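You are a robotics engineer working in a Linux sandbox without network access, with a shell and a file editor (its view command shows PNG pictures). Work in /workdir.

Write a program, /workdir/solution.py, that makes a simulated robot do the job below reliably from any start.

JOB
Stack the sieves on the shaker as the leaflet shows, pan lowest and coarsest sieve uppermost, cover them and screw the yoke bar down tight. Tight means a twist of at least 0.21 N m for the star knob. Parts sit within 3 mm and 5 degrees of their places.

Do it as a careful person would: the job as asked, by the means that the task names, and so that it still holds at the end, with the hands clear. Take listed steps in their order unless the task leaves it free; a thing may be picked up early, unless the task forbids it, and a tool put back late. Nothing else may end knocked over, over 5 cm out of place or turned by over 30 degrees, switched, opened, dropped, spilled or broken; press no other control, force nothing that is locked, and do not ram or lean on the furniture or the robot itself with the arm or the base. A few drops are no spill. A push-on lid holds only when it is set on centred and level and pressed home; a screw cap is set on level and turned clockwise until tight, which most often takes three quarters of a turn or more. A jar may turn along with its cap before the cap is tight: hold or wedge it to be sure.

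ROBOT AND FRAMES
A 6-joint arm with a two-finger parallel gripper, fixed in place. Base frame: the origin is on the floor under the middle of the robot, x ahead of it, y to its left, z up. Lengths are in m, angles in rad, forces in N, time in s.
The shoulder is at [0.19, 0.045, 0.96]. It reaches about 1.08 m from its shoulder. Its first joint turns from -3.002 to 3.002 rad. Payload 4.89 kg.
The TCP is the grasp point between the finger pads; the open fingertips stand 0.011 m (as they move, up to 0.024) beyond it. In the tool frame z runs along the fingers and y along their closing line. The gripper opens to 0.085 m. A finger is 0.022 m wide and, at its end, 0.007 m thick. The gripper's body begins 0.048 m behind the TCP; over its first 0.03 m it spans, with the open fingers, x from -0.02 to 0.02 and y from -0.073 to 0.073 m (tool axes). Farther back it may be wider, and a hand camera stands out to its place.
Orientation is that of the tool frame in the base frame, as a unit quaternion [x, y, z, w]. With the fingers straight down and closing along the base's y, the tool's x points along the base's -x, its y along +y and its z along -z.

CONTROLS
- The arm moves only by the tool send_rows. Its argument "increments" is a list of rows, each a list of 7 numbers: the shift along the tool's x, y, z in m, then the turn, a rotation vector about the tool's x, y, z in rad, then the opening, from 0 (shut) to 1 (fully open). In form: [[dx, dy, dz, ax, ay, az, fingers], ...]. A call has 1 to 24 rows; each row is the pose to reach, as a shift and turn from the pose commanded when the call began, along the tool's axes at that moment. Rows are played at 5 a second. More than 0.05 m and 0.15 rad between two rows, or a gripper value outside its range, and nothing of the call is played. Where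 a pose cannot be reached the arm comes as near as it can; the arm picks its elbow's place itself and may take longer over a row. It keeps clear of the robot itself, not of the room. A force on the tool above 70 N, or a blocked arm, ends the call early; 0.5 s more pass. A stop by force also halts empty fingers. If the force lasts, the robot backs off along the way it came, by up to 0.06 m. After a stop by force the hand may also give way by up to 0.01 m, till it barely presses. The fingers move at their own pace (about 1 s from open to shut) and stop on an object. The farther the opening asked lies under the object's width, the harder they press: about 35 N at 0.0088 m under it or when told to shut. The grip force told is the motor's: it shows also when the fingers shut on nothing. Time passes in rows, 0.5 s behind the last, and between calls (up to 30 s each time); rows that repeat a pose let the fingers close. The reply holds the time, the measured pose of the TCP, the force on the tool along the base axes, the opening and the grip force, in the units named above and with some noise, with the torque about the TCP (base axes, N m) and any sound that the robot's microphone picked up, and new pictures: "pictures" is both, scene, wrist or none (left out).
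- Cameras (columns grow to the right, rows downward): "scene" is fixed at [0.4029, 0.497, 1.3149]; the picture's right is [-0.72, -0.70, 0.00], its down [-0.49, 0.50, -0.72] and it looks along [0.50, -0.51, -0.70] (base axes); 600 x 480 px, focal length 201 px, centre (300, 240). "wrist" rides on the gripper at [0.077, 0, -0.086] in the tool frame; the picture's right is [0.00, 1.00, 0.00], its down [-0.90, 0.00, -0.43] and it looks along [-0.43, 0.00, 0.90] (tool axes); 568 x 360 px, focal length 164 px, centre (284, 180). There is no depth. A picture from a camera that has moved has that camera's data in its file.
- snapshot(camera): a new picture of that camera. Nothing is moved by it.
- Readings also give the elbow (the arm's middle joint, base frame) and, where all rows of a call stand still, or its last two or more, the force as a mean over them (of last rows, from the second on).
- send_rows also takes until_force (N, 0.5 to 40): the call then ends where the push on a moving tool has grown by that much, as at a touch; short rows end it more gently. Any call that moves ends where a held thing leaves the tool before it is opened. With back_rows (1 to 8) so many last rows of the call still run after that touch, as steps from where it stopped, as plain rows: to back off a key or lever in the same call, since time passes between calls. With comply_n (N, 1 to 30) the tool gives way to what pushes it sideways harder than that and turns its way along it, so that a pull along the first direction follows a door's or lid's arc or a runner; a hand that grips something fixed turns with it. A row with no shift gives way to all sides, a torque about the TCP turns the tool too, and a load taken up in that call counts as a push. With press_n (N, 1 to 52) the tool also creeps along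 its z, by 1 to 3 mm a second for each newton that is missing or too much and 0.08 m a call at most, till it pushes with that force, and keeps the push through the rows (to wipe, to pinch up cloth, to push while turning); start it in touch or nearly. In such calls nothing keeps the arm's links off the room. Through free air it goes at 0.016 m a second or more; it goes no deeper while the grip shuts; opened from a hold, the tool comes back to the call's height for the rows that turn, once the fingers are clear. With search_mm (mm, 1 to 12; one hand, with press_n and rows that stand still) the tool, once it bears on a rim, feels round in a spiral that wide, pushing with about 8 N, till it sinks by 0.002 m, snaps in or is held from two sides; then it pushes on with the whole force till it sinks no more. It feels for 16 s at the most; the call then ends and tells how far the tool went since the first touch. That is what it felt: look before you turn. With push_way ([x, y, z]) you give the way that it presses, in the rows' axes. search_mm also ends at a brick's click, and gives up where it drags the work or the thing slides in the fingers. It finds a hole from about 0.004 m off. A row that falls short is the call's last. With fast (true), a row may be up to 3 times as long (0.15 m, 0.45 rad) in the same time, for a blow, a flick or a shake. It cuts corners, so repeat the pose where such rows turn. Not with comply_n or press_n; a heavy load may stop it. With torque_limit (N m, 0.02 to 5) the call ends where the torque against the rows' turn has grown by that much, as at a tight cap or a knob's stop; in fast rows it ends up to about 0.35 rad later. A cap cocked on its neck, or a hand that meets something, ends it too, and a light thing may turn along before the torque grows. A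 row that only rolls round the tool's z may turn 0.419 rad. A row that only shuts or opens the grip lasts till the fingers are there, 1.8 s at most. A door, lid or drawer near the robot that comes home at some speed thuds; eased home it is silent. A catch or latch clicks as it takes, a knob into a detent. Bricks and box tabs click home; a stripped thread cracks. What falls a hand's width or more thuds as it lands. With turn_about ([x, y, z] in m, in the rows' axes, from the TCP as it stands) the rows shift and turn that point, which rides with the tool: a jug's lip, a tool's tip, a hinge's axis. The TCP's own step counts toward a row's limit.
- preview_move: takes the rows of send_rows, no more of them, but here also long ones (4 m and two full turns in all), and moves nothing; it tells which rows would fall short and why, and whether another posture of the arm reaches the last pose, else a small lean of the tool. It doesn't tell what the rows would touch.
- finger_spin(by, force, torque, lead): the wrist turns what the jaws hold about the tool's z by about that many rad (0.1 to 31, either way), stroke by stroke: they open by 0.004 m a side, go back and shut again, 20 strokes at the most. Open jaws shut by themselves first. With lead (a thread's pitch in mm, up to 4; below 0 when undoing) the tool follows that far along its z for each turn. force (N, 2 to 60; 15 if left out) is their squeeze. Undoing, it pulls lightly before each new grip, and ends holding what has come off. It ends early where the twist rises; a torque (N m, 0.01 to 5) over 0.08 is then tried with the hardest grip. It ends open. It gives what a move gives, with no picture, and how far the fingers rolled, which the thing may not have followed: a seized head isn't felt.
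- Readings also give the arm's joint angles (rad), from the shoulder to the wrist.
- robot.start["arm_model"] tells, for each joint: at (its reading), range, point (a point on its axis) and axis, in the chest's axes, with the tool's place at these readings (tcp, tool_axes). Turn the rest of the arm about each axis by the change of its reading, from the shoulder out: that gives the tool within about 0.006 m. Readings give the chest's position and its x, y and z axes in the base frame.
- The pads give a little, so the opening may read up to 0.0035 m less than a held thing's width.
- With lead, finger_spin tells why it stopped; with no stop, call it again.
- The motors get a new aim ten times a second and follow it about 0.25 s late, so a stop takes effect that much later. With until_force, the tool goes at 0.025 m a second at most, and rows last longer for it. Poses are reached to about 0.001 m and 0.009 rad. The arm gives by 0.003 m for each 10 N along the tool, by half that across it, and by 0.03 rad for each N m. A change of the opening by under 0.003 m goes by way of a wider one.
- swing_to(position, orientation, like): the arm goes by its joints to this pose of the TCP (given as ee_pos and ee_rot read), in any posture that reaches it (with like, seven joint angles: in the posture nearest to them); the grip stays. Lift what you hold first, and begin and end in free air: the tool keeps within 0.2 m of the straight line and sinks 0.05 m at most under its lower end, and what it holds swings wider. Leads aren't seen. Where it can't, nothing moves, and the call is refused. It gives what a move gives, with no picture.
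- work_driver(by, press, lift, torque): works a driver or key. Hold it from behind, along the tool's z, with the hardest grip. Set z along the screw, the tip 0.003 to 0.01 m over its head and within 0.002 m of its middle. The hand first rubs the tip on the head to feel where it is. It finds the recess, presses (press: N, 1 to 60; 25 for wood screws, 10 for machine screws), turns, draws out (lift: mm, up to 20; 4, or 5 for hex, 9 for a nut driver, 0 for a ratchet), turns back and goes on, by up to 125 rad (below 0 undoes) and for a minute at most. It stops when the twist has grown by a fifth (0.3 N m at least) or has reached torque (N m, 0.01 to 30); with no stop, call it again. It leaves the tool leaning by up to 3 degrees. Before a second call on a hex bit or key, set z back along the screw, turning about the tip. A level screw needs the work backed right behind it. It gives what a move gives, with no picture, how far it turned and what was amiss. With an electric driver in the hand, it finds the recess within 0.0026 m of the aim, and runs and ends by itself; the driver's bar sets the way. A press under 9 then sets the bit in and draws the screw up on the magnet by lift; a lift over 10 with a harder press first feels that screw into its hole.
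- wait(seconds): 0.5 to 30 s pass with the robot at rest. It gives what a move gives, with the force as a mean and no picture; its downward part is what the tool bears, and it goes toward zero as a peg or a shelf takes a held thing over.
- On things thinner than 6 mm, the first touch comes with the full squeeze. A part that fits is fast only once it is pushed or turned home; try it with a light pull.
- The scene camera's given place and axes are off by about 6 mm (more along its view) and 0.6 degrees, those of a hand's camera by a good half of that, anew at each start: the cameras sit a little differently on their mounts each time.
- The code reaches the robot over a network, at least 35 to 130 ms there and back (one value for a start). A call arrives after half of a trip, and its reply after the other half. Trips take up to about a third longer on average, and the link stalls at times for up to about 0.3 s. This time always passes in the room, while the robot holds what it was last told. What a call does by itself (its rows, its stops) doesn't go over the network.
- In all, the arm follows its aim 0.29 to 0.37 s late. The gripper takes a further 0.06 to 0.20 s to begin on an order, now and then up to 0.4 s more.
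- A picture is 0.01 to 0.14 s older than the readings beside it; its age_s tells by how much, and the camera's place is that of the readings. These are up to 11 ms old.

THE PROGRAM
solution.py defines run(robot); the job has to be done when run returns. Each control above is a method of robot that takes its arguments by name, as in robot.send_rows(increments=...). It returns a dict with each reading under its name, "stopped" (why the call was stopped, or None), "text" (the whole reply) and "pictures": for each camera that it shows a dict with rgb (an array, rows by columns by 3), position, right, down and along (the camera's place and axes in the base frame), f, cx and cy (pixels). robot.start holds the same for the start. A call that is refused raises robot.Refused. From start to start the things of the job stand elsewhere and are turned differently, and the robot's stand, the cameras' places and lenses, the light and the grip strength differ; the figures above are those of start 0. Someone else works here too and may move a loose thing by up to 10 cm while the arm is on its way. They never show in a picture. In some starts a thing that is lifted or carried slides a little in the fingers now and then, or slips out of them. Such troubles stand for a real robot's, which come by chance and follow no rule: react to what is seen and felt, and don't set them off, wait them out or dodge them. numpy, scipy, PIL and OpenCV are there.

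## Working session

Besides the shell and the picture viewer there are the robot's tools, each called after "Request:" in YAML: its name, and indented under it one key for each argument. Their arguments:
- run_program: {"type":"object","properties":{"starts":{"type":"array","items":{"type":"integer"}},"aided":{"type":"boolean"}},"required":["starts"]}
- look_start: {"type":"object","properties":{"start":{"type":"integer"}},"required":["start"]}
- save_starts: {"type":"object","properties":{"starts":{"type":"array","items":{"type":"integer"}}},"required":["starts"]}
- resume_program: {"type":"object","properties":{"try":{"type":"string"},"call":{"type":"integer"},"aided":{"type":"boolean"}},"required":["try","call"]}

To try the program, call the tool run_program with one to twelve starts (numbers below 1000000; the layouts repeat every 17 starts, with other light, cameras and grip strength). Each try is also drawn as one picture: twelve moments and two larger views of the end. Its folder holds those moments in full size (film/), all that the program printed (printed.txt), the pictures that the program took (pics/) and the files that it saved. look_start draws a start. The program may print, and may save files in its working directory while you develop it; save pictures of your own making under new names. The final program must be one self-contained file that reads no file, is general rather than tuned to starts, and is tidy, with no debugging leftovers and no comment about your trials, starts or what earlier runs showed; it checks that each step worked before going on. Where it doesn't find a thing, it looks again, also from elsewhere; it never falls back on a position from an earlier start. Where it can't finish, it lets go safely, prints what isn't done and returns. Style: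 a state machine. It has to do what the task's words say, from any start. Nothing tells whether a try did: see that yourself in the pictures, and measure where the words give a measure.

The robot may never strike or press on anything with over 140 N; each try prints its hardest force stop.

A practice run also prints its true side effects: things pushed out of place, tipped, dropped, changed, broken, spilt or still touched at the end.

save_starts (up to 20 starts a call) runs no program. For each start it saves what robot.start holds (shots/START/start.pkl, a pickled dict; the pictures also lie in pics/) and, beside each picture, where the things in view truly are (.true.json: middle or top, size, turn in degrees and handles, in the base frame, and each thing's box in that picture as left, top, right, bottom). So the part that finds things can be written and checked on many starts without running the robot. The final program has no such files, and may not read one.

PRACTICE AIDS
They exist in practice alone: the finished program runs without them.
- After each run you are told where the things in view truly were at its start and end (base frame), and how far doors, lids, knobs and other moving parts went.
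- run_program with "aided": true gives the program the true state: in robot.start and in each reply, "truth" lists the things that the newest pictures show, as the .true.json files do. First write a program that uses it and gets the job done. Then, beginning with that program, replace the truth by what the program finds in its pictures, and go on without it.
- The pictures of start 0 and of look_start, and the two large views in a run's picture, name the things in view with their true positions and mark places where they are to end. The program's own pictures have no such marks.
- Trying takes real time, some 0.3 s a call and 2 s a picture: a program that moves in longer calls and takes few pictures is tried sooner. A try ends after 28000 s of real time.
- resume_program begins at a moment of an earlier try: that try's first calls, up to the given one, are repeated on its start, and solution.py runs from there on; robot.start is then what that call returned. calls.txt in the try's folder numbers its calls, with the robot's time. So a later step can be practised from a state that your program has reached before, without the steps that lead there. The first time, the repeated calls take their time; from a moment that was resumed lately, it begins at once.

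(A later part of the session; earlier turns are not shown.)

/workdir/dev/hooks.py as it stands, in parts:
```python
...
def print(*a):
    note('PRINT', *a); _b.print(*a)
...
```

View /tmp/ends_034.png

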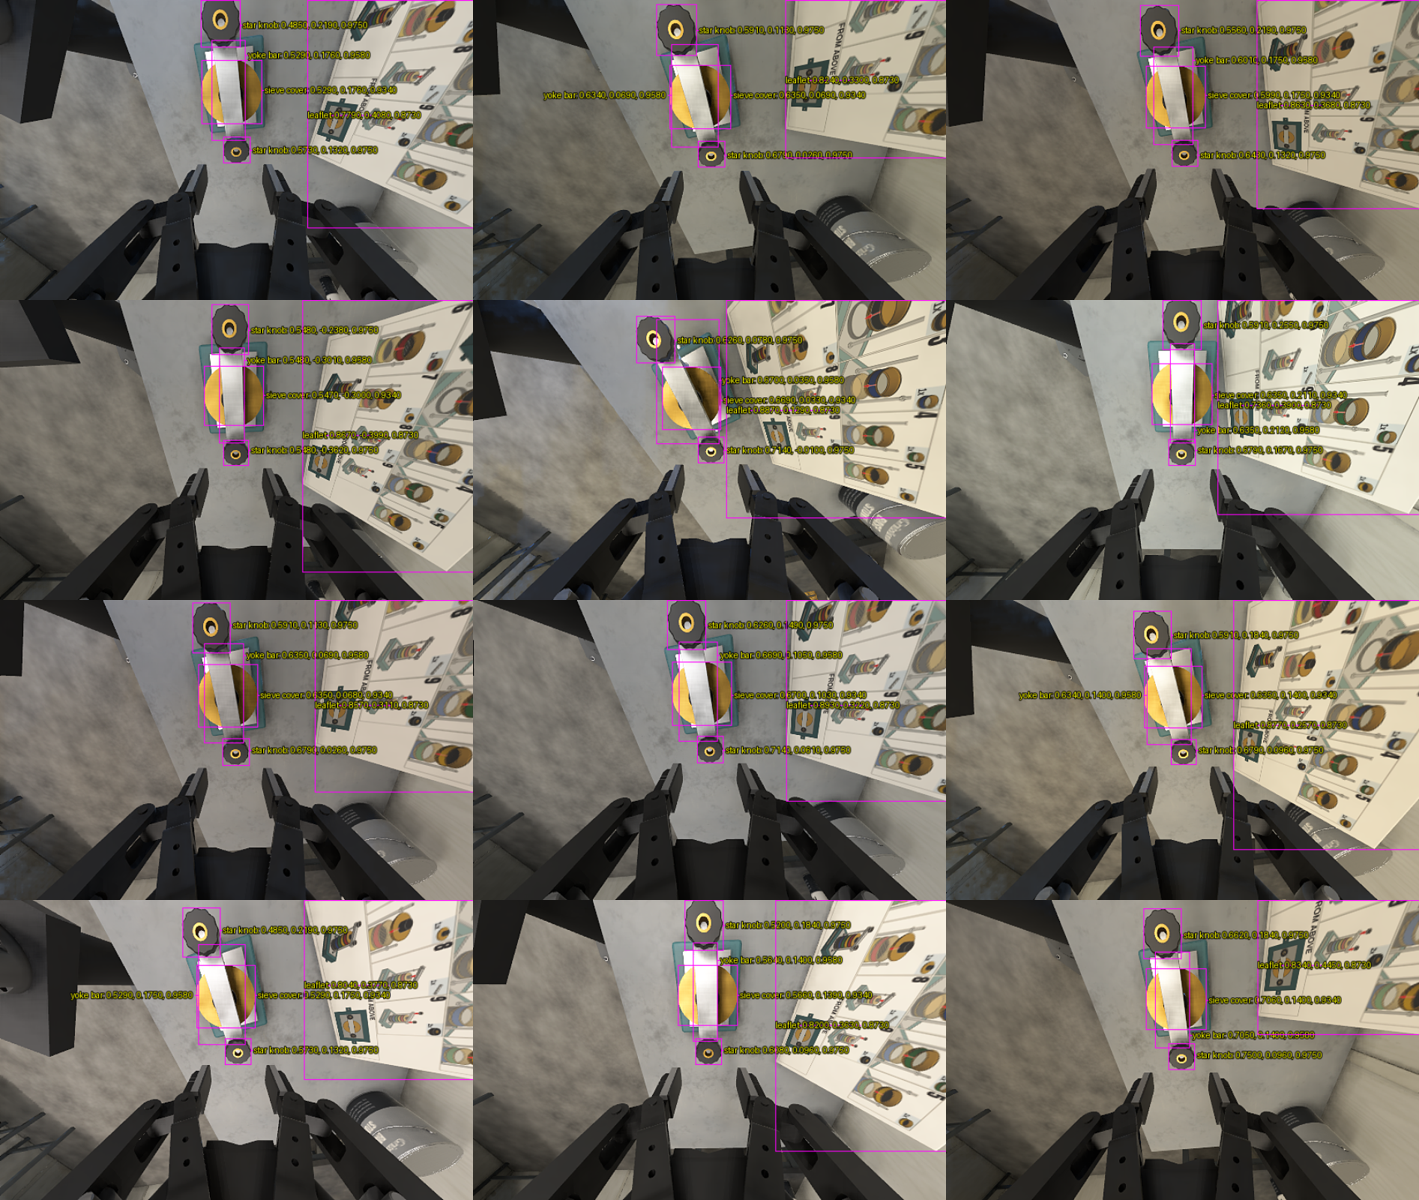

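```bash
cd /workdir && ls runs/032_start56 | head; grep -n "finger_spin" runs/034_start210/calls.txt; python3 - <<'E'
import glob,pickle,gzip,re,collections,os
c=collections.Counter()
for f in sorted(glob.glob('runs/032_start5[67]/*.pkl*'))[:4]:
    print(f,os.path.getsize(f))
E
sed -n 1,60p dev/hooks.py
```

```text
calls.txt
dev_log.pkl
dev_log.txt
dev_snap.pkl
film
film.png
pics
printed.txt
solution.py
194:194 460.4 s finger_spin
196:196 531.3 s finger_spin
197:197 601.6 s finger_spin
198:198 626.6 s finger_spin
222:222 700.6 s finger_spin
224:224 772.6 s finger_spin
225:225 849.9 s finger_spin
231:231 872.5 s finger_spin
runs/032_start56/dev_log.pkl 41801458
runs/032_start56/dev_snap.pkl 128219
runs/032_start57/dev_log.pkl 37464318
runs/032_start57/dev_snap.pkl 113213


# ---------------- dev only: recording ----------------
import pickle as _pickle, time as _time, traceback as _tb, builtins as _b
TAG = ['']; REC = [None]; JOB = [None]
def _f(x):
    if isinstance(x, np.ndarray): return '[' + ' '.join(f'{v:.4f}' for v in x.ravel()) + ']'
    if isinstance(x, float): return f'{x:.3f}'
    return str(x)
def note(*a):
    r = REC[0]; r.note.write(f"{r.n:4d} t={r.last.get('clock', 0):6.1f} " + ' '.join(map(_f, a)) + '\n'); r.note.flush()
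def print(*a):
    note('PRINT', *a); _b.print(*a)
class Recorder:
    def __init__(s, robot):
        s.r = robot; s.start = robot.start; s.Refused = robot.Refused; s.log = []; s.n = 0; REC[0] = s
        s.last = robot.start; s.note = open('dev_log.txt', 'w'); s.now = []
        s.keep('start', {}, robot.start)
    def keep(s, name, kw, r):
        if 'ee_pos' in r: s.last = r
        if r.get('pictures'): s.now = r.get('truth') or []
        j = JOB[0]; state = None
        if j is not None and r.get('pictures'):
            state = dict(mount=j.camera.mount.copy(), grey=j.camera.grey, grip=j.grip, step=j.steps[0].name if j.steps else '', part=j.part and j.part.pose,
                         shaker=j.site and (j.site.shaker.centre, j.site.shaker.yaw), leaflet=j.site and (j.site.leaflet.foot, j.site.leaflet.yaw, j.site.leaflet.half_width))
        s.log.append(dict(n=s.n, call=name, tag=TAG[0], state=state, kw={k: v for k, v in kw.items() if k != 'increments'}, rows=len(kw.get('increments', [])), reply={k: v for k, v in r.items() if k != 'truth' or r.get('pictures')}, last={k: v for k, v in s.last.items() if k not in ('pictures', 'truth')}))
        if name not in ('start', 'snapshot') and (r.get('stopped') or r.get('sound') or name == 'finger_spin'):
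            note('   ', name, {k: v for k, v in kw.items() if k != 'increments'}, 'stopped:', (r.get("stopped") or "").replace('the force on the tool changed by as much as was asked; the commanded pose now lies on the row', 'touch#').split('#')[0][:120], "sound:", r.get('sound'), np.array(r['ee_pos']), r['opening'], r['force'], r['moment'], r['text'].split('chest axes')[-1].split('\n', 1)[-1].replace('\n', ' | ') if name == 'finger_spin' else '')
    def __getattr__(s, name):
        def f(**kw):
            r = getattr(s.r, name)(**kw); s.n += 1; s.keep(name, kw, r); return r
        return f
    def save(s):
        _pickle.dump(s.log, open('dev_log.pkl', 'wb')); _pickle.dump(SNAP, open('dev_snap.pkl', 'wb')); s.note.close()
def _truth(place):
    T = [t for t in REC[0].now if t['name'] != 'leaflet']
    if not T: return ''
    t = min(T, key=lambda t: np.linalg.norm(np.array(t['centre']) - place - [0, 0, t['size'][2] / 2]))
    return f"truth {t['name']} d=" + _f(place - [t['centre'][0], t['centre'][1], t['centre'][2] - t['size'][2] / 2]) + f" tilt {t['tilt']}"
SNAP = []
_SH = dict(SIEVE=SIEVE, COVER=COVER, YOKE=YOKE, KNOB=KNOB)
def _snap(j, name):
    if j.site is None: return
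    P = lambda p: ([k for k, v in _SH.items() if v is p.shape][0], p.place.copy(), p.axes.copy(), p.score, p.name)
    s = j.site; allp = s.loose + s.fitted
    SNAP.append(dict(n=REC[0].n, state=name, steps=len(j.steps), loose=[P(p) for p in s.loose], fitted=[P(p) for p in s.fitted], part=allp.index(j.part) if j.part in allp else None,
        grip=j.grip, grip_quality=j.grip_quality, suspects=list(j.suspects), mount=j.camera.mount.copy(), grey=j.camera.grey, shaker=(s.shaker.centre, s.shaker.yaw), leaflet=(s.leaflet.foot, s.leaflet.yaw, s.leaflet.half_width),
        aim=j.arm.pose, fingers=j.arm.fingers, start={k: REC[0].start[k] for k in ('arm_model', 'chest axes', 'chest position')}))
def _wrap_state(name):
    f = getattr(Job, name)
    def g(self):
        _snap(self, name); TAG[0] = name; t0 = _time.process_time(); note('==', name, self.steps[0].name if self.steps else '')
        r = f(self)
        if _time.process_time() - t0 > 2: note('    cpu', _time.process_time() - t0)
        if name in ('survey', 'search', 'adjust') and self.site: note('   ', self.suspects, [(p.name, np.round(p.place[:2], 3).tolist(), round(float(p.score), 2)) for p in self.site.loose], self.site.shaker.centre, self.camera.mount)
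        return r
    setattr(Job, name, g)
for _s in State: _wrap_state(_s.name.lower())
_fit_pose = fit_pose
def fit_pose(views, shape, pose, freedoms, pivot=None):
```

Request:
run_program:
  starts: [212,213,214,215,216]

```text
start 212: the program ran to its end; ended at 890 s after 262 calls; force stops 0; side effects: none; picture: runs/035_start212/film.png
truly, at the start (base frame, m): catch pan middle [0.601, -0.056, 0.757], turned 32.0 degrees; dust sieve middle [0.509, 0.36, 0.757], turned 8.0 degrees; sand sieve middle [0.802, 0.047, 0.757], turned 95.0 degrees; grit sieve middle [0.209, 0.335, 0.757], turned -42.0 degrees; gravel sieve middle [0.951, -0.027, 0.757], turned 22.0 degrees; sieve cover middle [0.334, 0.269, 0.755], turned 116.0 degrees; yoke bar middle [0.805, -0.17, 0.748], turned -61.0 degrees; star knob middle [0.518, 0.026, 0.749], turned -57.0 degrees; star knob middle [0.395, 0.453, 0.749], turned -5.0 degrees
truly, at the end (base frame, m): catch pan middle [0.564, 0.14, 0.81], turned -170.0 degrees; dust sieve middle [0.563, 0.139, 0.835], turned 97.0 degrees; sand sieve middle [0.564, 0.139, 0.86], turned -142.0 degrees; grit sieve middle [0.564, 0.14, 0.885], turned -152.0 degrees; gravel sieve middle [0.564, 0.139, 0.91], turned -27.0 degrees; sieve cover middle [0.564, 0.139, 0.934], turned 80.0 degrees; yoke bar middle [0.563, 0.14, 0.958], turned -45.0 degrees; star knob middle [0.608, 0.096, 0.975], turned -127.0 degrees; star knob middle [0.52, 0.184, 0.975], turned -63.0 degrees; leaflet middle [0.83, 0.356, 0.873], turned -39.0 degrees
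sand sieve: it slipped out of the fingers
gravel sieve: it slipped out of the fingers
gravel sieve: it is not seen standing there

start 213: the program ran to its end; ended at 1013 s after 312 calls; force stops 0; side effects: none; picture: runs/035_start213/film.png
truly, at the start (base frame, m): catch pan middle [0.574, 0.06, 0.757], turned 34.0 degrees; dust sieve middle [0.481, 0.43, 0.757], turned 60.0 degrees; sand sieve middle [0.764, 0.009, 0.757], turned 96.0 degrees; grit sieve middle [0.369, 0.558, 0.757], turned -111.0 degrees; gravel sieve middle [0.858, -0.117, 0.757], turned -68.0 degrees; sieve cover middle [0.387, 0.284, 0.755], turned -162.0 degrees; yoke bar middle [1.001, 0.045, 0.748], turned -93.0 degrees; star knob middle [0.589, 0.406, 0.749], turned 42.0 degrees; star knob middle [0.281, 0.326, 0.749], turned -152.0 degrees
truly, at the end (base frame, m): catch pan middle [0.6, 0.246, 0.81], turned 122.0 degrees; dust sieve middle [0.6, 0.245, 0.835], turned 137.0 degrees; sand sieve middle [0.599, 0.245, 0.86], turned -137.0 degrees; grit sieve middle [0.599, 0.245, 0.885], turned 139.0 degrees; gravel sieve middle [0.6, 0.245, 0.91], turned -93.0 degrees; sieve cover middle [0.6, 0.245, 0.934], turned 155.0 degrees; yoke bar middle [0.599, 0.246, 0.958], turned 135.0 degrees; star knob middle [0.643, 0.202, 0.975], turned 58.0 degrees; star knob middle [0.556, 0.29, 0.975], turned 162.0 degrees; leaflet middle [0.844, 0.356, 0.873], turned -49.0 degrees
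dust sieve: it slipped out of the fingers
dust sieve: it slipped out of the fingers
yoke bar: the hand leans too much to fit it
yoke bar: it slipped out of the fingers
star knob: the hand leans too much to fit it
star knob: the hand leans too much to fit it

start 214: the program ran to its end; ended at 274 s after 165 calls; force stops 0; side effects: none; picture: runs/035_start214/film.png
truly, at the start (base frame, m): catch pan middle [1.045, -0.116, 0.757], turned -109.0 degrees; dust sieve middle [0.675, 0.534, 0.757], turned -56.0 degrees; sand sieve middle [0.585, 0.064, 0.757], turned 9.0 degrees; grit sieve middle [0.457, 0.409, 0.757], turned -139.0 degrees; gravel sieve middle [0.768, -0.031, 0.757], turned 70.0 degrees; sieve cover middle [0.503, 0.259, 0.755], turned 91.0 degrees; yoke bar middle [0.943, 0.062, 0.748], turned 147.0 degrees; star knob middle [0.712, 0.368, 0.749], turned -21.0 degrees; star knob middle [0.537, 0.492, 0.749], turned 18.0 degrees
truly, at the end (base frame, m): catch pan middle [0.918, -0.055, 0.757], turned -76.0 degrees; dust sieve middle [0.675, 0.534, 0.757], turned -56.0 degrees; sand sieve middle [0.585, 0.064, 0.757], turned 9.0 degrees; grit sieve middle [0.457, 0.409, 0.757], turned -139.0 degrees; gravel sieve middle [0.826, -0.062, 0.757], turned 71.0 degrees; sieve cover middle [0.503, 0.259, 0.755], turned 91.0 degrees; yoke bar middle [0.943, 0.062, 0.748], turned 147.0 degrees; star knob middle [0.712, 0.368, 0.749], turned -21.0 degrees; star knob middle [0.537, 0.492, 0.749], turned 18.0 degrees
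pan: the hand leans too much to fit it
pan: the hand met something
pan: the hand met something
pan: the hand met something
pan: the hand met something
pan: the hand met something
pan: the hand met something
pan: the hand met something
pan: the hand met something
pan: the hand met something
pan: the hand met something
pan: the hand met something
pan: the hand met something
pan: the hand met something
pan: the hand met something
pan: the hand met something
pan: the hand met something
pan: the hand met something
pan: the hand met something
Cannot go on: the hand met something
Not done: fit the pan, fit the dust sieve, fit the sand sieve, fit the grit sieve, fit the gravel sieve, fit the cover, fit the yoke bar, fit the star knob, fit the star knob

start 215: the program ran to its end; ended at 965 s after 267 calls; force stops 0; side effects: none; picture: runs/035_start215/film.png
truly, at the start (base frame, m): catch pan middle [0.896, -0.215, 0.757], turned 89.0 degrees; dust sieve middle [0.586, 0.403, 0.757], turned 17.0 degrees; sand sieve middle [0.891, 0.147, 0.757], turned 24.0 degrees; grit sieve middle [0.371, 0.403, 0.757], turned -130.0 degrees; gravel sieve middle [0.59, 0.015, 0.757], turned -147.0 degrees; sieve cover middle [0.478, 0.297, 0.755], turned -120.0 degrees; yoke bar middle [0.866, -0.071, 0.748], turned -155.0 degrees; star knob middle [0.79, 0.291, 0.749], turned -160.0 degrees; star knob middle [0.487, 0.533, 0.749], turned -166.0 degrees
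truly, at the end (base frame, m): catch pan middle [0.671, 0.175, 0.81], turned -131.0 degrees; dust sieve middle [0.671, 0.175, 0.835], turned 110.0 degrees; sand sieve middle [0.671, 0.174, 0.86], turned 154.0 degrees; grit sieve middle [0.67, 0.174, 0.885], turned 128.0 degrees; gravel sieve middle [0.67, 0.174, 0.91], turned 163.0 degrees; sieve cover middle [0.67, 0.173, 0.934], turned -160.0 degrees; yoke bar middle [0.67, 0.175, 0.958], turned 135.0 degrees; star knob middle [0.714, 0.132, 0.975], turned -159.0 degrees; star knob middle [0.626, 0.219, 0.975], turned 147.0 degrees; leaflet middle [0.963, 0.341, 0.873], turned -43.0 degrees
star knob: the hand leans too much to fit it

start 216: the program ran to its end; ended at 888 s after 252 calls; force stops 0; side effects: none; picture: runs/035_start216/film.png
truly, at the start (base frame, m): catch pan middle [0.849, -0.281, 0.757], turned -156.0 degrees; dust sieve middle [0.572, -0.018, 0.757], turned -74.0 degrees; sand sieve middle [0.872, -0.046, 0.757], turned -75.0 degrees; grit sieve middle [0.434, 0.403, 0.757], turned -30.0 degrees; gravel sieve middle [0.741, -0.154, 0.757], turned 133.0 degrees; sieve cover middle [0.413, 0.2, 0.755], turned 145.0 degrees; yoke bar middle [0.944, -0.176, 0.748], turned 174.0 degrees; star knob middle [0.499, 0.325, 0.749], turned 10.0 degrees; star knob middle [0.642, 0.303, 0.749], turned -175.0 degrees
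truly, at the end (base frame, m): catch pan middle [0.67, 0.104, 0.81], turned -3.0 degrees; dust sieve middle [0.67, 0.105, 0.835], turned 22.0 degrees; sand sieve middle [0.67, 0.104, 0.86], turned 129.0 degrees; grit sieve middle [0.67, 0.104, 0.885], turned -128.0 degrees; gravel sieve middle [0.67, 0.104, 0.91], turned 113.0 degrees; sieve cover middle [0.67, 0.104, 0.934], turned 115.0 degrees; yoke bar middle [0.67, 0.104, 0.958], turned 135.0 degrees; star knob middle [0.626, 0.149, 0.975], turned -32.0 degrees; star knob middle [0.714, 0.061, 0.975], turned 125.0 degrees; leaflet middle [0.965, 0.264, 0.873], turned -40.0 degrees
sand sieve: it slipped out of the fingers
star knob: the hand leans too much to fit it
```

```bash
cd /workdir && ls runs/035_start214/pics | head -100 | tr '\n' ' '; echo; sed -n 1,90p runs/035_start214/calls.txt | tr '\n' ';'; echo; grep -h "finger_spin" runs/032_start5[67]/dev_log.txt | cut -c1-420 | head -12
```

```text
000_scene.json 000_scene.png 000_wrist.json 000_wrist.png 002_wrist.json 002_wrist.png 005_wrist.json 005_wrist.png 007_wrist.json 007_wrist.png 010_wrist.json 010_wrist.png 012_wrist.json 012_wrist.png 015_wrist.json 015_wrist.png 017_wrist.json 017_wrist.png 020_wrist.json 020_wrist.png 022_wrist.json 022_wrist.png 025_wrist.json 025_wrist.png 027_wrist.json 027_wrist.png 032_wrist.json 032_wrist.png 037_wrist.json 037_wrist.png 046_wrist.json 046_wrist.png 051_wrist.json 051_wrist.png 056_wrist.json 056_wrist.png 061_wrist.json 061_wrist.png 071_wrist.json 071_wrist.png 075_wrist.json 075_wrist.png 082_wrist.json 082_wrist.png 088_wrist.json 088_wrist.png 095_wrist.json 095_wrist.png 102_wrist.json 102_wrist.png 109_wrist.json 109_wrist.png 115_wrist.json 115_wrist.png 122_wrist.json 122_wrist.png 129_wrist.json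 129_wrist.png 135_wrist.json 135_wrist.png 142_wrist.json 142_wrist.png 148_wrist.json 148_wrist.png 155_wrist.json 155_wrist.png 162_wrist.json 162_wrist.png 168_wrist.json 168_wrist.png 175_wrist.json 175_wrist.png 181_wrist.json 181_wrist.png 188_wrist.json 188_wrist.png 
1 2.4 s send_rows;2 2.4 s snapshot;3 8.7 s send_rows;4 8.8 s snapshot;5 11.3 s send_rows;6 11.4 s snapshot;7 15.2 s send_rows;8 15.3 s snapshot;9 18.2 s send_rows;10 18.3 s snapshot;11 23.1 s send_rows;12 23.2 s snapshot;13 26.8 s send_rows;14 26.9 s snapshot;15 30.4 s send_rows;16 30.5 s snapshot;17 34.2 s send_rows;18 34.3 s snapshot;19 38.1 s send_rows;20 38.2 s snapshot;21 41.8 s send_rows;22 41.9 s snapshot;23 71.1 s send_rows;24 72.2 s send_rows;25 73.3 s wait;26 73.4 s snapshot;27 78.6 s send_rows;28 80.7 s send_rows;29 81.8 s wait;30 81.9 s snapshot;31 87.2 s send_rows;32 92.4 s send_rows;33 97.5 s send_rows;34 99.7 s send_rows;35 100.8 s wait;36 100.8 s snapshot;37 106.0 s send_rows;38 108.2 s send_rows;39 109.2 s wait;40 109.3 s snapshot;41 114.8 s send_rows;42 119.3 s send_rows;43 120.4 s wait;44 120.5 s snapshot;45 122.0 s send_rows;46 124.7 s send_rows;47 126.7 s send_rows;48 126.7 s snapshot;49 128.9 s send_rows;50 131.9 s send_rows;51 135.2 s send_rows;52 136.9 s send_rows;53 138.5 s send_rows;54 141.1 s send_rows;55 142.2 s wait;56 142.3 s snapshot;57 146.8 s send_rows;58 147.9 s wait;59 148.0 s snapshot;60 149.5 s send_rows;61 151.5 s send_rows;62 152.7 s send_rows;63 153.8 s send_rows;64 154.9 s wait;65 155.0 s snapshot;66 156.6 s send_rows;67 158.5 s send_rows;68 159.6 s send_rows;69 160.8 s send_rows;70 161.9 s wait;71 161.9 s snapshot;72 163.4 s send_rows;73 165.4 s send_rows;74 166.6 s send_rows;75 167.8 s send_rows;76 168.8 s wait;77 168.9 s snapshot;78 170.4 s send_rows;79 172.3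 s send_rows;80 173.5 s send_rows;81 174.7 s send_rows;82 175.8 s wait;83 175.8 s snapshot;84 177.3 s send_rows;85 179.3 s send_rows;86 180.5 s send_rows;87 181.8 s send_rows;88 182.8 s wait;89 183.1 s snapshot;90 184.6 s send_rows;
 240 t= 517.8     finger_spin {'by': 5.0, 'force': 15.0, 'lead': 1.25} stopped:  sound: None [0.5728 0.1319 0.9968] 0.048 [-0.2, 0.0, 0.0] [0.01, -0.03, -0.03] fingers rolled: 4.992 | strokes: 3
 242 t= 582.0     finger_spin {'by': 20.0, 'force': 15.0, 'torque': 0.32, 'lead': 1.25} stopped:  sound: None [0.5733 0.1314 0.9983] 0.048 [-0.4, -0.8, 0.1] [-0.03, 0.02, 0.01] fingers rolled: 16.581 | strokes: 6
 243 t= 646.9     finger_spin {'by': 20.0, 'force': 15.0, 'torque': 0.32, 'lead': 1.25} stopped:  sound: None [0.5726 0.1315 0.9961] 0.048 [0.6, 0.3, -0.1] [0.0, 0.0, -0.02] fingers rolled: 15.708 | strokes: 6
 244 t= 670.2     finger_spin {'by': 20.0, 'force': 15.0, 'torque': 0.32, 'lead': 1.25} stopped: the twist at the wrist rose to the torque asked for sound: None [0.5728 0.1315 0.9965] 0.048 [-0.5, -0.3, 0.8] [0.03, -0.01, 0.01] fingers rolled: 0.681 | strokes: 2 | stopped: the twist at the wrist rose to the torque asked for
 272 t= 738.9     finger_spin {'by': 5.0, 'force': 15.0, 'lead': 1.25} stopped:  sound: None [0.4850 0.2189 0.9988] 0.048 [0.4, -0.5, -1.1] [-0.01, -0.01, 0.01] fingers rolled: 4.992 | strokes: 3
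 274 t= 803.3     finger_spin {'by': 20.0, 'force': 15.0, 'torque': 0.32, 'lead': 1.25} stopped:  sound: None [0.4848 0.2193 0.9997] 0.048 [0.3, -0.1, 0.1] [-0.03, 0.01, -0.01] fingers rolled: 16.406 | strokes: 6
 275 t= 868.6     finger_spin {'by': 20.0, 'force': 15.0, 'torque': 0.32, 'lead': 1.25} stopped:  sound: None [0.4857 0.2196 0.9982] 0.047 [-0.7, 0.1, 0.3] [0.03, -0.02, -0.01] fingers rolled: 15.708 | strokes: 6
 276 t= 892.2     finger_spin {'by': 20.0, 'force': 15.0, 'torque': 0.32, 'lead': 1.25} stopped: the twist at the wrist rose to the torque asked for sound: None [0.4850 0.2190 0.9984] 0.047 [0.1, 0.1, 0.5] [-0.02, 0.01, -0.01] fingers rolled: 0.698 | strokes: 2 | stopped: the twist at the wrist rose to the torque asked for
 282 t= 916.0     finger_spin {'by': 20.0, 'force': 15.0, 'torque': 0.32, 'lead': 1.25} stopped: the twist at the wrist rose to the torque asked for sound: None [0.5730 0.1312 0.9942] 0.048 [0.4, -0.6, -0.1] [0.02, 0.0, 0.0] fingers rolled: 0.017 | strokes: 2 | stopped: the twist at the wrist rose to the torque asked for
 212 t= 463.0     finger_spin {'by': 5.0, 'force': 15.0, 'lead': 1.25} stopped:  sound: None [0.6081 0.0957 0.9967] 0.048 [0.2, -0.1, 0.3] [-0.02, 0.02, 0.02] fingers rolled: 4.992 | strokes: 3
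 214 t= 530.3     finger_spin {'by': 20.0, 'force': 15.0, 'torque': 0.32, 'lead': 1.25} stopped:  sound: None [0.6080 0.0964 0.9987] 0.048 [0.0, 1.0, -0.3] [-0.01, 0.0, 0.02] fingers rolled: 16.406 | strokes: 6
 215 t= 596.9     finger_spin {'by': 20.0, 'force': 15.0, 'torque': 0.32, 'lead': 1.25} stopped:  sound: None [0.6082 0.0962 0.9974] 0.048 [-0.1, -0.2, -0.2] [-0.02, 0.04, 0.04] fingers rolled: 15.708 | strokes: 6
```

View /workdir/runs/035_start214/film.png

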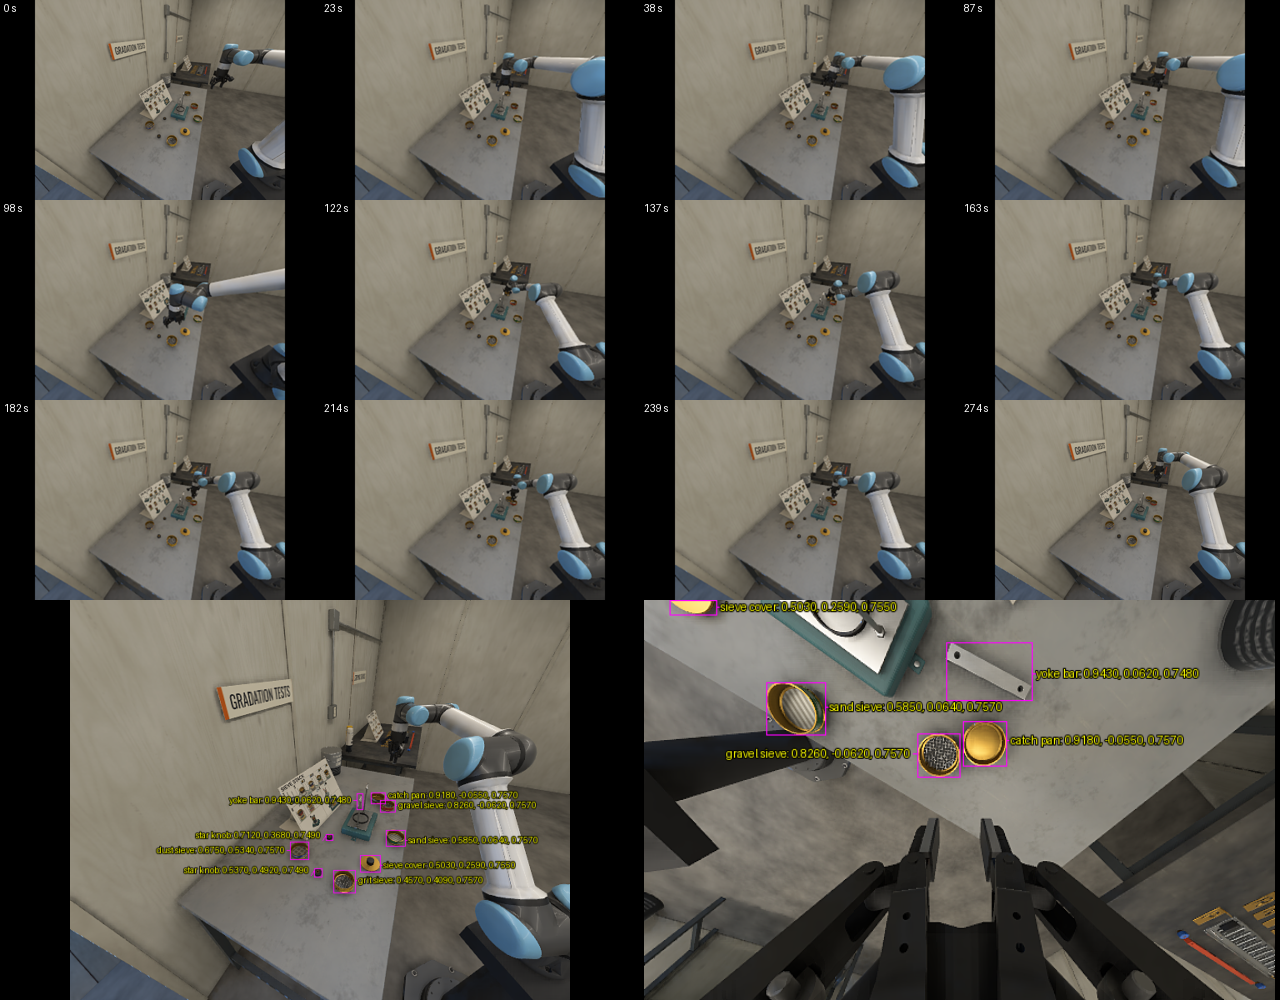

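```bash
cd /workdir && cat src/70_job*.py
```

```text
class State(Enum):
    SURVEY = auto()
    ADJUST = auto()
    CHOOSE = auto()
    SEARCH = auto()
    EXAMINE = auto()
    APPROACH = auto()
    GRASP = auto()
    SET_DOWN = auto()
    CARRY = auto()
    SEAT = auto()
    SCREW = auto()
    INSPECT = auto()
    TIGHTEN = auto()
    GIVE_UP = auto()
    FINISH = auto()


class Stuck(Exception):
    """The job cannot go on."""


@dataclass
class Step:
    """A part to be fitted: the height of its foot when seated, and how far it sinks after it could first touch."""
    name: str
    shape: Shape
    seat_z: float
    sink: float
    side: int = 0
    setbacks: int = 0
    examined: list = field(default_factory=list)

    def times_examined(self, place):
        """How often the part has been looked for in vain near a place."""
        return sum(np.linalg.norm(place - other) < 0.02 for other in self.examined)


def leaflet_steps():
    steps = [Step(name, SIEVE, PLATE_Z + i * SIEVE_PITCH, SKIRT) for i, name in enumerate(SIEVE_NAMES)]
    steps.append(Step("cover", COVER, PLATE_Z + 5 * SIEVE_PITCH, SKIRT))
    yoke_z = steps[-1].seat_z + COVER.height
    steps.append(Step("yoke bar", YOKE, yoke_z, ROD_TOP - yoke_z))
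    return steps + [Step("star knob", KNOB, ROD_TOP - 0.004, 0.004, side) for side in (1, -1)]


class Job:
    """The state machine. Each state has the method of its name, which returns the next state."""

    MAX_SETBACKS = 18

    def __init__(self, robot):
        self.robot = robot
        self.arm = Arm(robot)
        self.camera = Camera()
        self.steps = leaflet_steps()
        self.site = None
        self.suspects = []
        self.part = None
        self.grip = None
        self.grip_quality = 0.0

    def run(self, state=State.SURVEY):
        while state is not None:
            try:
                state = getattr(self, state.name.lower())()
            except Exception as trouble:
                print(f"Cannot go on: {trouble}")
                state = {State.GIVE_UP: State.FINISH, State.FINISH: None}.get(state, State.GIVE_UP)

    @property
    def step(self):
        return self.steps[0]

    def setback(self, trouble, state):
        """Note that the present step has gone wrong, and go on with the given state if it may be tried again."""
        print(f"{self.step.name}: {trouble}")
        self.step.setbacks += 1
        if self.step.setbacks > self.MAX_SETBACKS:
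            raise Stuck(trouble)
        return state

    # Moving and looking.

    def travel(self, goal):
        """Go to a tool pose by a clear way, with whatever is held; False if there is none or the arm was stopped."""
        arm = self.arm
        spheres = hand_spheres(max(arm.opening, arm.fingers * FULL_OPENING))
        if self.grip is not None:
            spheres = np.vstack([spheres, part_spheres(self.part.shape, self.grip)])
        way = self.site.route(arm.pose, goal, spheres, self.grip is not None, [self.part])
        if way is None:
            return False
        arrived = arm.follow(*way)
        self.heed_contact()
        return arrived

    def heed_contact(self):
        """Whether a link of the arm has met something; if so, the links are kept farther off from now on."""
        blocked = "blocked" in (self.arm.stopped or "")
        if blocked:
            self.site.link_radius = min(self.site.link_radius + 0.01, 0.08)
        return blocked

    def rise(self):
        arm = self.arm
        if arm.place[2] < TRAVEL_Z - 0.005:
            axes = hand_down(yaw_and_lean(arm.axes)[0])
            place = arm.kinematics.within_reach(at_height(arm.place, TRAVEL_Z), axes)
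            if not (self.site and self.travel((place, axes))):
                arm.move(arm.kinematics.within_reach(at_height(arm.place, TRAVEL_Z), arm.axes))

    def look(self):
        return View(self.arm.picture(), self.camera, self.arm.place, self.arm.axes, self.arm.opening)

    def look_from_above(self, place, yaw, pitch=0.0):
        """A view from over everything on the bench."""
        axes = hand_down(yaw) @ rotation([0.0, pitch, 0.0])
        self.arm.move(self.arm.kinematics.within_reach(place, axes), axes, rest=2)
        return self.look()

    def look_along_bench(self, shaker, back=-0.10, turn=0.0):
        yaw = shaker.front + turn
        return [self.look_from_above(shaker.point(across, back, TRAVEL_Z) - 0.077 * unit(yaw), yaw)
                for across in (0.4, 0.2, -0.2, -0.4)]

    def look_round_shaker(self, shaker, turn=0.0):
        over = at_height(shaker.centre, TRAVEL_Z)
        middle = self.arm.kinematics.middle_yaw(over, hand_down(0.0)) + turn
        return [self.look_from_above(over - 0.04 * unit(middle + yaw), middle + yaw, pitch)
                for yaw, pitch in np.radians([(150, 0), (90, -15), (30, 15), (-30, -20), (-90, 15), (-150, 0)])]

    def look_round(self, place, height, count):
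        """Close views of a place from evenly spread sides, with the open hand over it."""
        self.arm.fingers, views = 1.0, []
        for pose in self.site.viewpoints(place, height, count):
            if self.travel(pose):
                self.arm.rest()
                views.append(self.look())
        return views

    # Finding parts.

    def missing(self):
        """Whether fewer parts of the present kind are known than are still needed."""
        shape = self.step.shape
        return sum(part.shape is shape for part in self.site.loose) < sum(step.shape is shape for step in self.steps)

    def take_stock(self, views):
        """Replace the list of loose parts by those that the views show standing on the bench."""
        site = self.site
        grid = Grid(site.shaker.centre, 0.64, 0.002)
        perched = [part.middle for part in site.loose if part.place[2] > PLATE_Z]
        mosaic = Mosaic(views, grid, site.solids())
        wanted = [step.shape for step in self.steps]
        covers = mosaic.find(COVER, wanted.count(COVER), 0.45)
        sieves = [sieve for sieve in mosaic.find(SIEVE, 8, 0.2)
                  if all(np.linalg.norm(sieve.place - cover.place) > 0.06 for cover in covers)]
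        names = [step.name for step in self.steps if step.shape is SIEVE]
        likeness = [sieve_likeness(views, sieve.pose)[len(SIEVE_NAMES) - len(names):] + sieve.score for sieve in sieves]
        site.loose = covers + mosaic.find(YOKE, wanted.count(YOKE), 0.55) + mosaic.find(KNOB, wanted.count(KNOB), 0.5)
        for i, j in zip(*linear_sum_assignment(np.reshape(likeness, (len(sieves), len(names))), maximize=True)):
            sieves[i].name = names[j]
            site.loose.append(sieves[i])
        suspects = site.unexplained(views, grid, self.step.shape) + perched if self.missing() else []
        self.suspects = sorted(suspects, key=self.step.times_examined)[:3]

    def grid_round(self, place):
        """A raster over the places that a part of the present kind may have been moved to."""
        shape = self.step.shape
        return Grid(place, 0.14 + shape.length / 2 + shape.radius, 0.0015)

    def standing_near(self, views, place):
        """The nearest part of the present kind that stands on the bench and is not another known one, or None."""
        others = [other for other in self.site.loose if other is not self.part]
        candidates = Mosaic(views, self.grid_round(place), self.site.solids()).find(self.step.shape, 4, 0.15)
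        for found in sorted(candidates, key=lambda found: np.linalg.norm(found.place - place)):
            if all(np.linalg.norm(found.place - other.place) > 0.015 for other in others):
                if fit_level(views, found).score > 0.55 and right_way_up(views, found):
                    return found
        return None

    def look_closely(self):
        """Find the present part standing near where it was last seen; else note where it may be."""
        part, views = self.part, [self.look()]
        found = self.standing_near(views, part.place)
        if found:
            part.place, part.axes = found.pose
        else:
            self.site.loose.remove(part)
            self.suspects = self.site.unexplained(views, self.grid_round(part.place), part.shape)[:2]
        return found is not None

    def locate(self, place):
        """Find a part of the present kind that stands or lies in any attitude near a place; None if there is none."""
        shape = self.step.shape
        views = self.look_round(place, 0.055 + 1.2 * shape.radius, 3)
        if not views:
            return None
        if shape is not KNOB and (part := self.standing_near(views, place)):
            return part
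        if shape is YOKE:
            part = locate_bar(views, place, self.site.shaker.axes)
        else:
            finder = Finder(views, self.site.solids(place[2]), meshed=self.step.name in BAND_COLOURS)
            part = come_to_rest(finder.locate(shape, place))
        return part if part.score > 0.4 else None

    # The part in the hand.

    def still_held(self):
        return abs(self.arm.opening - self.part.shape.width) < 0.003

    def held_pose(self):
        return compose((self.arm.place, self.arm.axes), self.grip)

    def check_grip(self):
        """See how the part lies in the hand now; False if it cannot be made out."""
        view, shape = self.look(), self.part.shape
        pose, quality = fit_in_hand(view, shape, self.held_pose(), pivoting=False)
        if quality < 0.75 * self.grip_quality:
            pose, quality = max((pose, quality), fit_in_hand(view, shape, self.held_pose(), pivoting=True),
                                key=lambda fit: fit[1])
        if quality < 0.6 * self.grip_quality:
            return False
        self.grip = between_pads(shape, compose(inverse((self.arm.place, self.arm.axes)), pose))
        return True

    def let_go(self):
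        """Open the fingers and draw them up clear of the part."""
        self.grip = None
        self.arm.set_opening(self.part.shape.approach_width)
        self.arm.shift(UP * HOVER, rest=2)

    def lost(self):
        """After a part has left the hand: it is to be looked for where it fell, which may be its own place."""
        place, axes = self.held_pose()
        self.part.stand_under(place, axes)
        self.grip = None
        self.arm.rest(1.0)
        self.arm.shift(UP * 0.03)
        over_shaker = self.site.shaker.covers(place)
        return self.setback("it slipped out of the fingers", State.INSPECT if over_shaker else State.APPROACH)

    def put_on_bench(self):
        """Bring the held part down on a free place until it bears; False if it does not get there."""
        arm = self.arm
        tool = self.site.set_down_pose(self.part, self.grip, arm.axes)
        if tool is None:
            return False
        height = np.clip(arm.aim[2] - tool[0][2], TURNING_HEIGHT, CARRY_HEIGHT)
        if not self.travel(raised(tool, height)):
            return False
        arm.feel(-UP * (height + 0.01), 3.0, 0.0025)
        return not self.heed_contact() and self.still_held()

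    # Fitting the part.

    def seat_place(self):
        """Where the foot of the present part is to go."""
        return self.site.shaker.rod(self.step.side, self.step.seat_z)

    def plan_seat(self, near=None):
        """The tool pose that seats the part as it lies in the hand; None if it lies too badly.

        The hand is turned as near as can be to the given axes, or else so that it can come in low from the front.
        """
        site, shape, axis = self.site, self.part.shape, self.grip[1][:, 2]
        if axis[2] > -np.cos(MOST_PIVOT) or abs(axis[1]) > 0.04:
            return None
        yaws = (0.0, np.pi) if shape.length else np.radians(np.arange(0, 360, 5))
        poses = [compose((self.seat_place(), rotation(UP * (site.shaker.yaw + yaw))), inverse(self.grip))
                 for yaw in yaws]
        if near is None:
            costs = 3.0 * (site.entry_room([raised(pose, self.step.sink + SEAT_HOVER) for pose in poses]) < 0.015)
        else:
            costs = [turning_cost(axes, near) for _, axes in poses]
        return best_of(site.ranked(poses, costs, shape.approach_width, [self.part, *site.fitted]))

    def push_home(self):
        """Lower the part until it bears, and let it find its way in; True if it has gone in."""
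        arm, step = self.arm, self.step
        arm.feel(-UP * (step.sink + 0.012), 2.5, 0.0012 if step.sink < 0.02 else 0.002)
        for attempt in range(6):
            if not self.still_held() or (arm.press(4.0) < 0.0007 and attempt > 0):
                break
        if not self.still_held():
            return False
        if step.shape is KNOB:
            return self.held_pose()[0][2] < ROD_TOP + 0.002 and self.caught_on_rod()
        return self.held_pose()[0][2] < step.seat_z + 0.0025

    def caught_on_rod(self):
        """Whether the held knob resists a light push to either side."""
        arm = self.arm
        arm.shift(UP * 0.0006)
        middle, closing = arm.aim, arm.aim_axes[:, 1]
        caught = all(arm.feel(middle + side * 0.0025 * closing - arm.aim, 5.0, 0.0005) for side in (1, -1))
        if caught:
            arm.move(middle)
            arm.press(4.0, rows=8)
        return caught

    def run_down(self):
        """Turn the knob between the fingers until it is tight; False if it never gets tight."""
        for _ in range(4):
            self.arm.spin(by=20.0, force=15.0, torque=TWIST, lead=THREAD_PITCH)
            if self.arm.stopped:
                return "twist" in self.arm.stopped
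        return False

    # The states.

    def survey(self):
        """Find the shaker, calibrate the camera on the scene, and find the leaflet and the parts."""
        base = self.arm.kinematics.base
        for side, turn in ((0.0, 0.0), (0.3, 0.15), (-0.3, -0.15), (0.0, 0.25)):
            overview = self.look_from_above(at_height(base + [0.46, side, 0.0], BENCH_Z + 0.46), np.pi + side)
            shaker = spot_shaker(overview, base)
            if shaker is None:
                continue
            views = [overview, *self.look_along_bench(shaker, turn=turn), *self.look_round_shaker(shaker, turn)]
            self.camera.grey = bench_grey(views, shaker)
            for view in views:
                view.refresh()
            matches = match_features(views)
            shaker, quality = calibrate(views, matches, shaker)
            leaflet = find_leaflet(matches, shaker) if matches else None
            if quality > 0.35 and leaflet:
                self.site = Site(self.arm.kinematics, shaker, trim_leaflet(views, leaflet))
                self.take_stock(views)
                return State.ADJUST
        raise Stuck("the shaker and its leaflet were not found")

    def adjust(self):
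        """Correct the camera's place on its mount by close views of a sieve from two opposite sides."""
        site = self.site
        sieves = sorted((part for part in site.loose if part.shape is SIEVE), key=lambda sieve: (
            -site.view_room(sieve.place, 0.068, 2).max(), abs(self.arm.kinematics.radius(sieve.place) - 0.65)))
        for sieve in sieves[:3]:
            views = self.look_round(sieve.place, 0.068, 2)
            if len(views) == 2 and correct_mount(views, sieve):
                break
        return State.CHOOSE

    def choose(self):
        """Pick out the part for the next step."""
        self.part = None
        if not self.steps:
            return State.TIGHTEN
        step = self.step
        parts = [part for part in self.site.loose if part.shape is step.shape and part.name in ("", step.name)]
        if self.suspects and not (parts and len(step.examined) > 3):
            return State.EXAMINE
        if not parts:
            return self.setback("not seen", State.SEARCH)
        self.part = max(parts, key=lambda part: self.site.shaker.axes[:, 0] @ part.place * step.side)
        return State.APPROACH

    def search(self):
        """Look over the bench anew, each time from other places."""
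        self.part = None
        self.rise()
        self.arm.set_opening(FULL_OPENING)
        shaker, count = self.site.shaker, self.step.setbacks
        views = self.look_along_bench(shaker, (-0.12, 0.02, -0.2)[count % 3], (0.5, -0.5)[count % 2])
        self.take_stock(views + self.look_round_shaker(shaker)[::2])
        return State.CHOOSE

    def examine(self):
        """Look from three sides at the places where the part may lie toppled."""
        site = self.site
        self.part = None
        while self.suspects:
            place = self.suspects.pop(0)
            part = self.locate(place)
            if part and all(other.distance(part.middle) > 0.005 for other in site.loose + site.fitted):
                part.name = self.step.name if part.shape is SIEVE else ""
                site.loose = [other for other in site.loose if not part.name or other.name != part.name] + [part]
                self.part, self.suspects = part, []
                return State.APPROACH
            self.step.examined.append(place)
        return self.setback("it is not where it was", State.SEARCH)

    def approach(self):
        """Hover over the part and look at it, until it is found where the hand expects it."""
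        part = self.part
        for _ in range(4):
            grasp, expected = self.site.grasp_pose(part), part.place
            if grasp is None:
                return self.setback("there is no room to take hold of it", State.SEARCH)
            self.arm.fingers = part.shape.approach_width / FULL_OPENING
            if not self.travel(backed(grasp, HOVER)):
                return self.setback("the way to it is blocked", State.SEARCH)
            if not part.standing:
                return State.GRASP
            self.arm.rest()
            if not self.look_closely():
                return self.setback("it is not seen standing there", State.EXAMINE)
            if np.linalg.norm(part.place - expected) < 0.012:
                return State.GRASP
        return self.setback("it is not seen at one place", State.SEARCH)

    def grasp(self):
        """Take hold of the part, see how it lies in the hand, and lift it."""
        arm, part, shape, standing = self.arm, self.part, self.part.shape, self.part.standing
        grasp = self.site.grasp_pose(part, near=arm.axes)
        if grasp is None or not arm.move(*backed(grasp, 0.035)):
            self.heed_contact()
            return self.setback("the hand cannot get over it", State.SEARCH)
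        if arm.feel(grasp[0] - arm.aim, 6.0, 0.004):
            self.heed_contact()
            if standing or np.linalg.norm(arm.place - grasp[0]) > 0.005:
                arm.move(*backed(grasp, HOVER))
                return self.retake("the hand met something")
            arm.shift(UP * 0.0015)
        arm.set_opening(0.0)
        view = self.look()
        if not self.still_held() or (standing and fit_level([view], part).score < 0.4):
            self.let_go()
            return self.retake("the fingers did not get hold of it")
        if shape is SIEVE and standing:
            likeness = sieve_likeness([view], part.pose)
            if likeness.max() > 0.4 and SIEVE_NAMES[np.argmax(likeness)] != part.name:
                self.let_go()
                return self.setback("this is another sieve", State.SEARCH)
        self.grip, self.grip_quality = compose(inverse((arm.place, arm.axes)), part.pose), part.score
        if standing:
            self.grip = between_pads(shape, self.grip)
        elif arm.feel(UP * 0.015, 10.0, 0.003) and self.still_held():
            self.let_go()
            return self.retake("it is caught")
        may_roll = shape is KNOB and not standing and self.site.distance(part.middle, [part]) > 0.06
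        lifted = grasp[0] + UP * (TURNING_HEIGHT if may_roll else CARRY_HEIGHT)
        arm.move(arm.kinematics.within_reach(lifted, arm.aim_axes), step=0.02)
        if not self.still_held():
            return self.lost()
        return State.CARRY if standing else State.SET_DOWN

    def retake(self, trouble):
        """Look at the part again before the next try at it."""
        if self.part.standing:
            return self.setback(trouble, State.APPROACH)
        self.doubt()
        return self.setback(trouble, State.EXAMINE)

    def doubt(self):
        """Take the present part off the list, and note its place as one to be examined."""
        self.site.loose.remove(self.part)
        self.suspects = [self.part.middle]

    def set_down(self):
        """Put the part on the bench, as upright as the grip allows, to take it again with a better grip."""
        part = self.part
        if not self.put_on_bench():
            return self.setback("it does not get to the bench", State.SET_DOWN) if self.still_held() else self.lost()
        part.place, part.axes = self.held_pose()
        self.let_go()
        if part.tilt > 0.3:
            self.doubt()
            return self.setback("it is not upright yet", State.EXAMINE)
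        part.stand_under(*part.pose)
        return State.APPROACH

    def carry(self):
        """Bring the part over its place."""
        tool = self.plan_seat()
        if tool is None:
            return self.setback("the hand leans too much to fit it", State.SET_DOWN)
        arrived = self.travel(raised(tool, self.step.sink + SEAT_HOVER))
        if not self.still_held():
            return self.lost()
        return State.SEAT if arrived else self.setback("the way to the shaker is blocked", State.SET_DOWN)

    def seat(self):
        """Put the part in its place; where it lands on an edge, lift it and try close by."""
        arm, step = self.arm, self.step
        nudges = [np.zeros(3)] * 2 + [step.shape.funnel * unit(a) for a in np.radians([0, 180, 90, 270])]
        for nudge in nudges:
            tool = self.plan_seat(arm.axes) if self.check_grip() else None
            if tool is None:
                return self.setback("it lies badly in the fingers", State.SET_DOWN)
            arm.move(tool[0] + tool[1] @ nudge + UP * (step.sink + 0.005), tool[1])
            if self.still_held() and self.push_home():
                if step.shape is KNOB:
                    return State.SCREW
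                self.let_go()
                return State.INSPECT
            if self.still_held():
                arm.move(at_height(arm.aim, tool[0][2] + step.sink + 0.010), step=0.01)
            if not self.still_held():
                return self.lost()
        return self.setback("it does not go into its place", State.SET_DOWN)

    def screw(self):
        """Start the knob on its thread, take it at the proper height and run it down its rod."""
        arm, depth = self.arm, self.grip[0][2]
        self.grip = None
        arm.spin(by=5.0, force=15.0, lead=THREAD_PITCH)
        arm.shift(UP * (SPIN_HEIGHT - depth))
        tight = self.run_down()
        self.let_go()
        return State.INSPECT if tight else self.setback("it did not get tight", State.SEARCH)

    def inspect(self):
        """See that the part sits where it belongs."""
        part, site, place = self.part, self.site, self.seat_place()
        if part.shape is KNOB:
            place[2] = site.fitted[6].place[2] + YOKE.height

        def sits(views):
            part.place, part.axes = place, site.shaker.axes
            return views and fit_level(views, part, 0.004).score > 0.45 and np.linalg.norm(part.place - place) < 0.003

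        if not sits([self.look()]) and not sits(self.look_round(place, 0.09, 3)):
            self.doubt()
            return self.setback("it does not sit in its place", State.EXAMINE)
        site.loose.remove(part)
        site.fitted.append(part)
        self.steps.pop(0)
        return State.CHOOSE

    def tighten(self):
        """Try the first knob again, which the second may have eased."""
        arm = self.arm
        self.part = self.site.fitted[-2]
        grasp = self.site.grasp_pose(self.part, GOOD_HOLD)
        if grasp is None or not self.travel(raised(grasp, HOVER)):
            raise Stuck("the first star knob cannot be reached")
        tight = not arm.feel(at_height(grasp[0], self.part.place[2] + SPIN_HEIGHT) - arm.aim, 6.0, 0.004)
        tight = tight and self.run_down()
        self.let_go()
        if not tight:
            raise Stuck("the first star knob does not get tight")
        return State.FINISH

    def give_up(self):
        """Tell what is not done, and put down what is held."""
        print("Not done:", ", ".join(f"fit the {step.name}" for step in self.steps) or "the last try of the knobs")
        if self.grip is not None:
            if self.still_held() and not self.put_on_bench() and self.still_held():
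                self.arm.feel(at_height(self.arm.aim, BENCH_Z) - self.arm.aim, 4.0, 0.004)
            self.let_go()
        return State.FINISH

    def finish(self):
        """Take the hand clear."""
        self.part = self.grip = None
        self.rise()
        return None


def run(robot):
    Job(robot).run()
```

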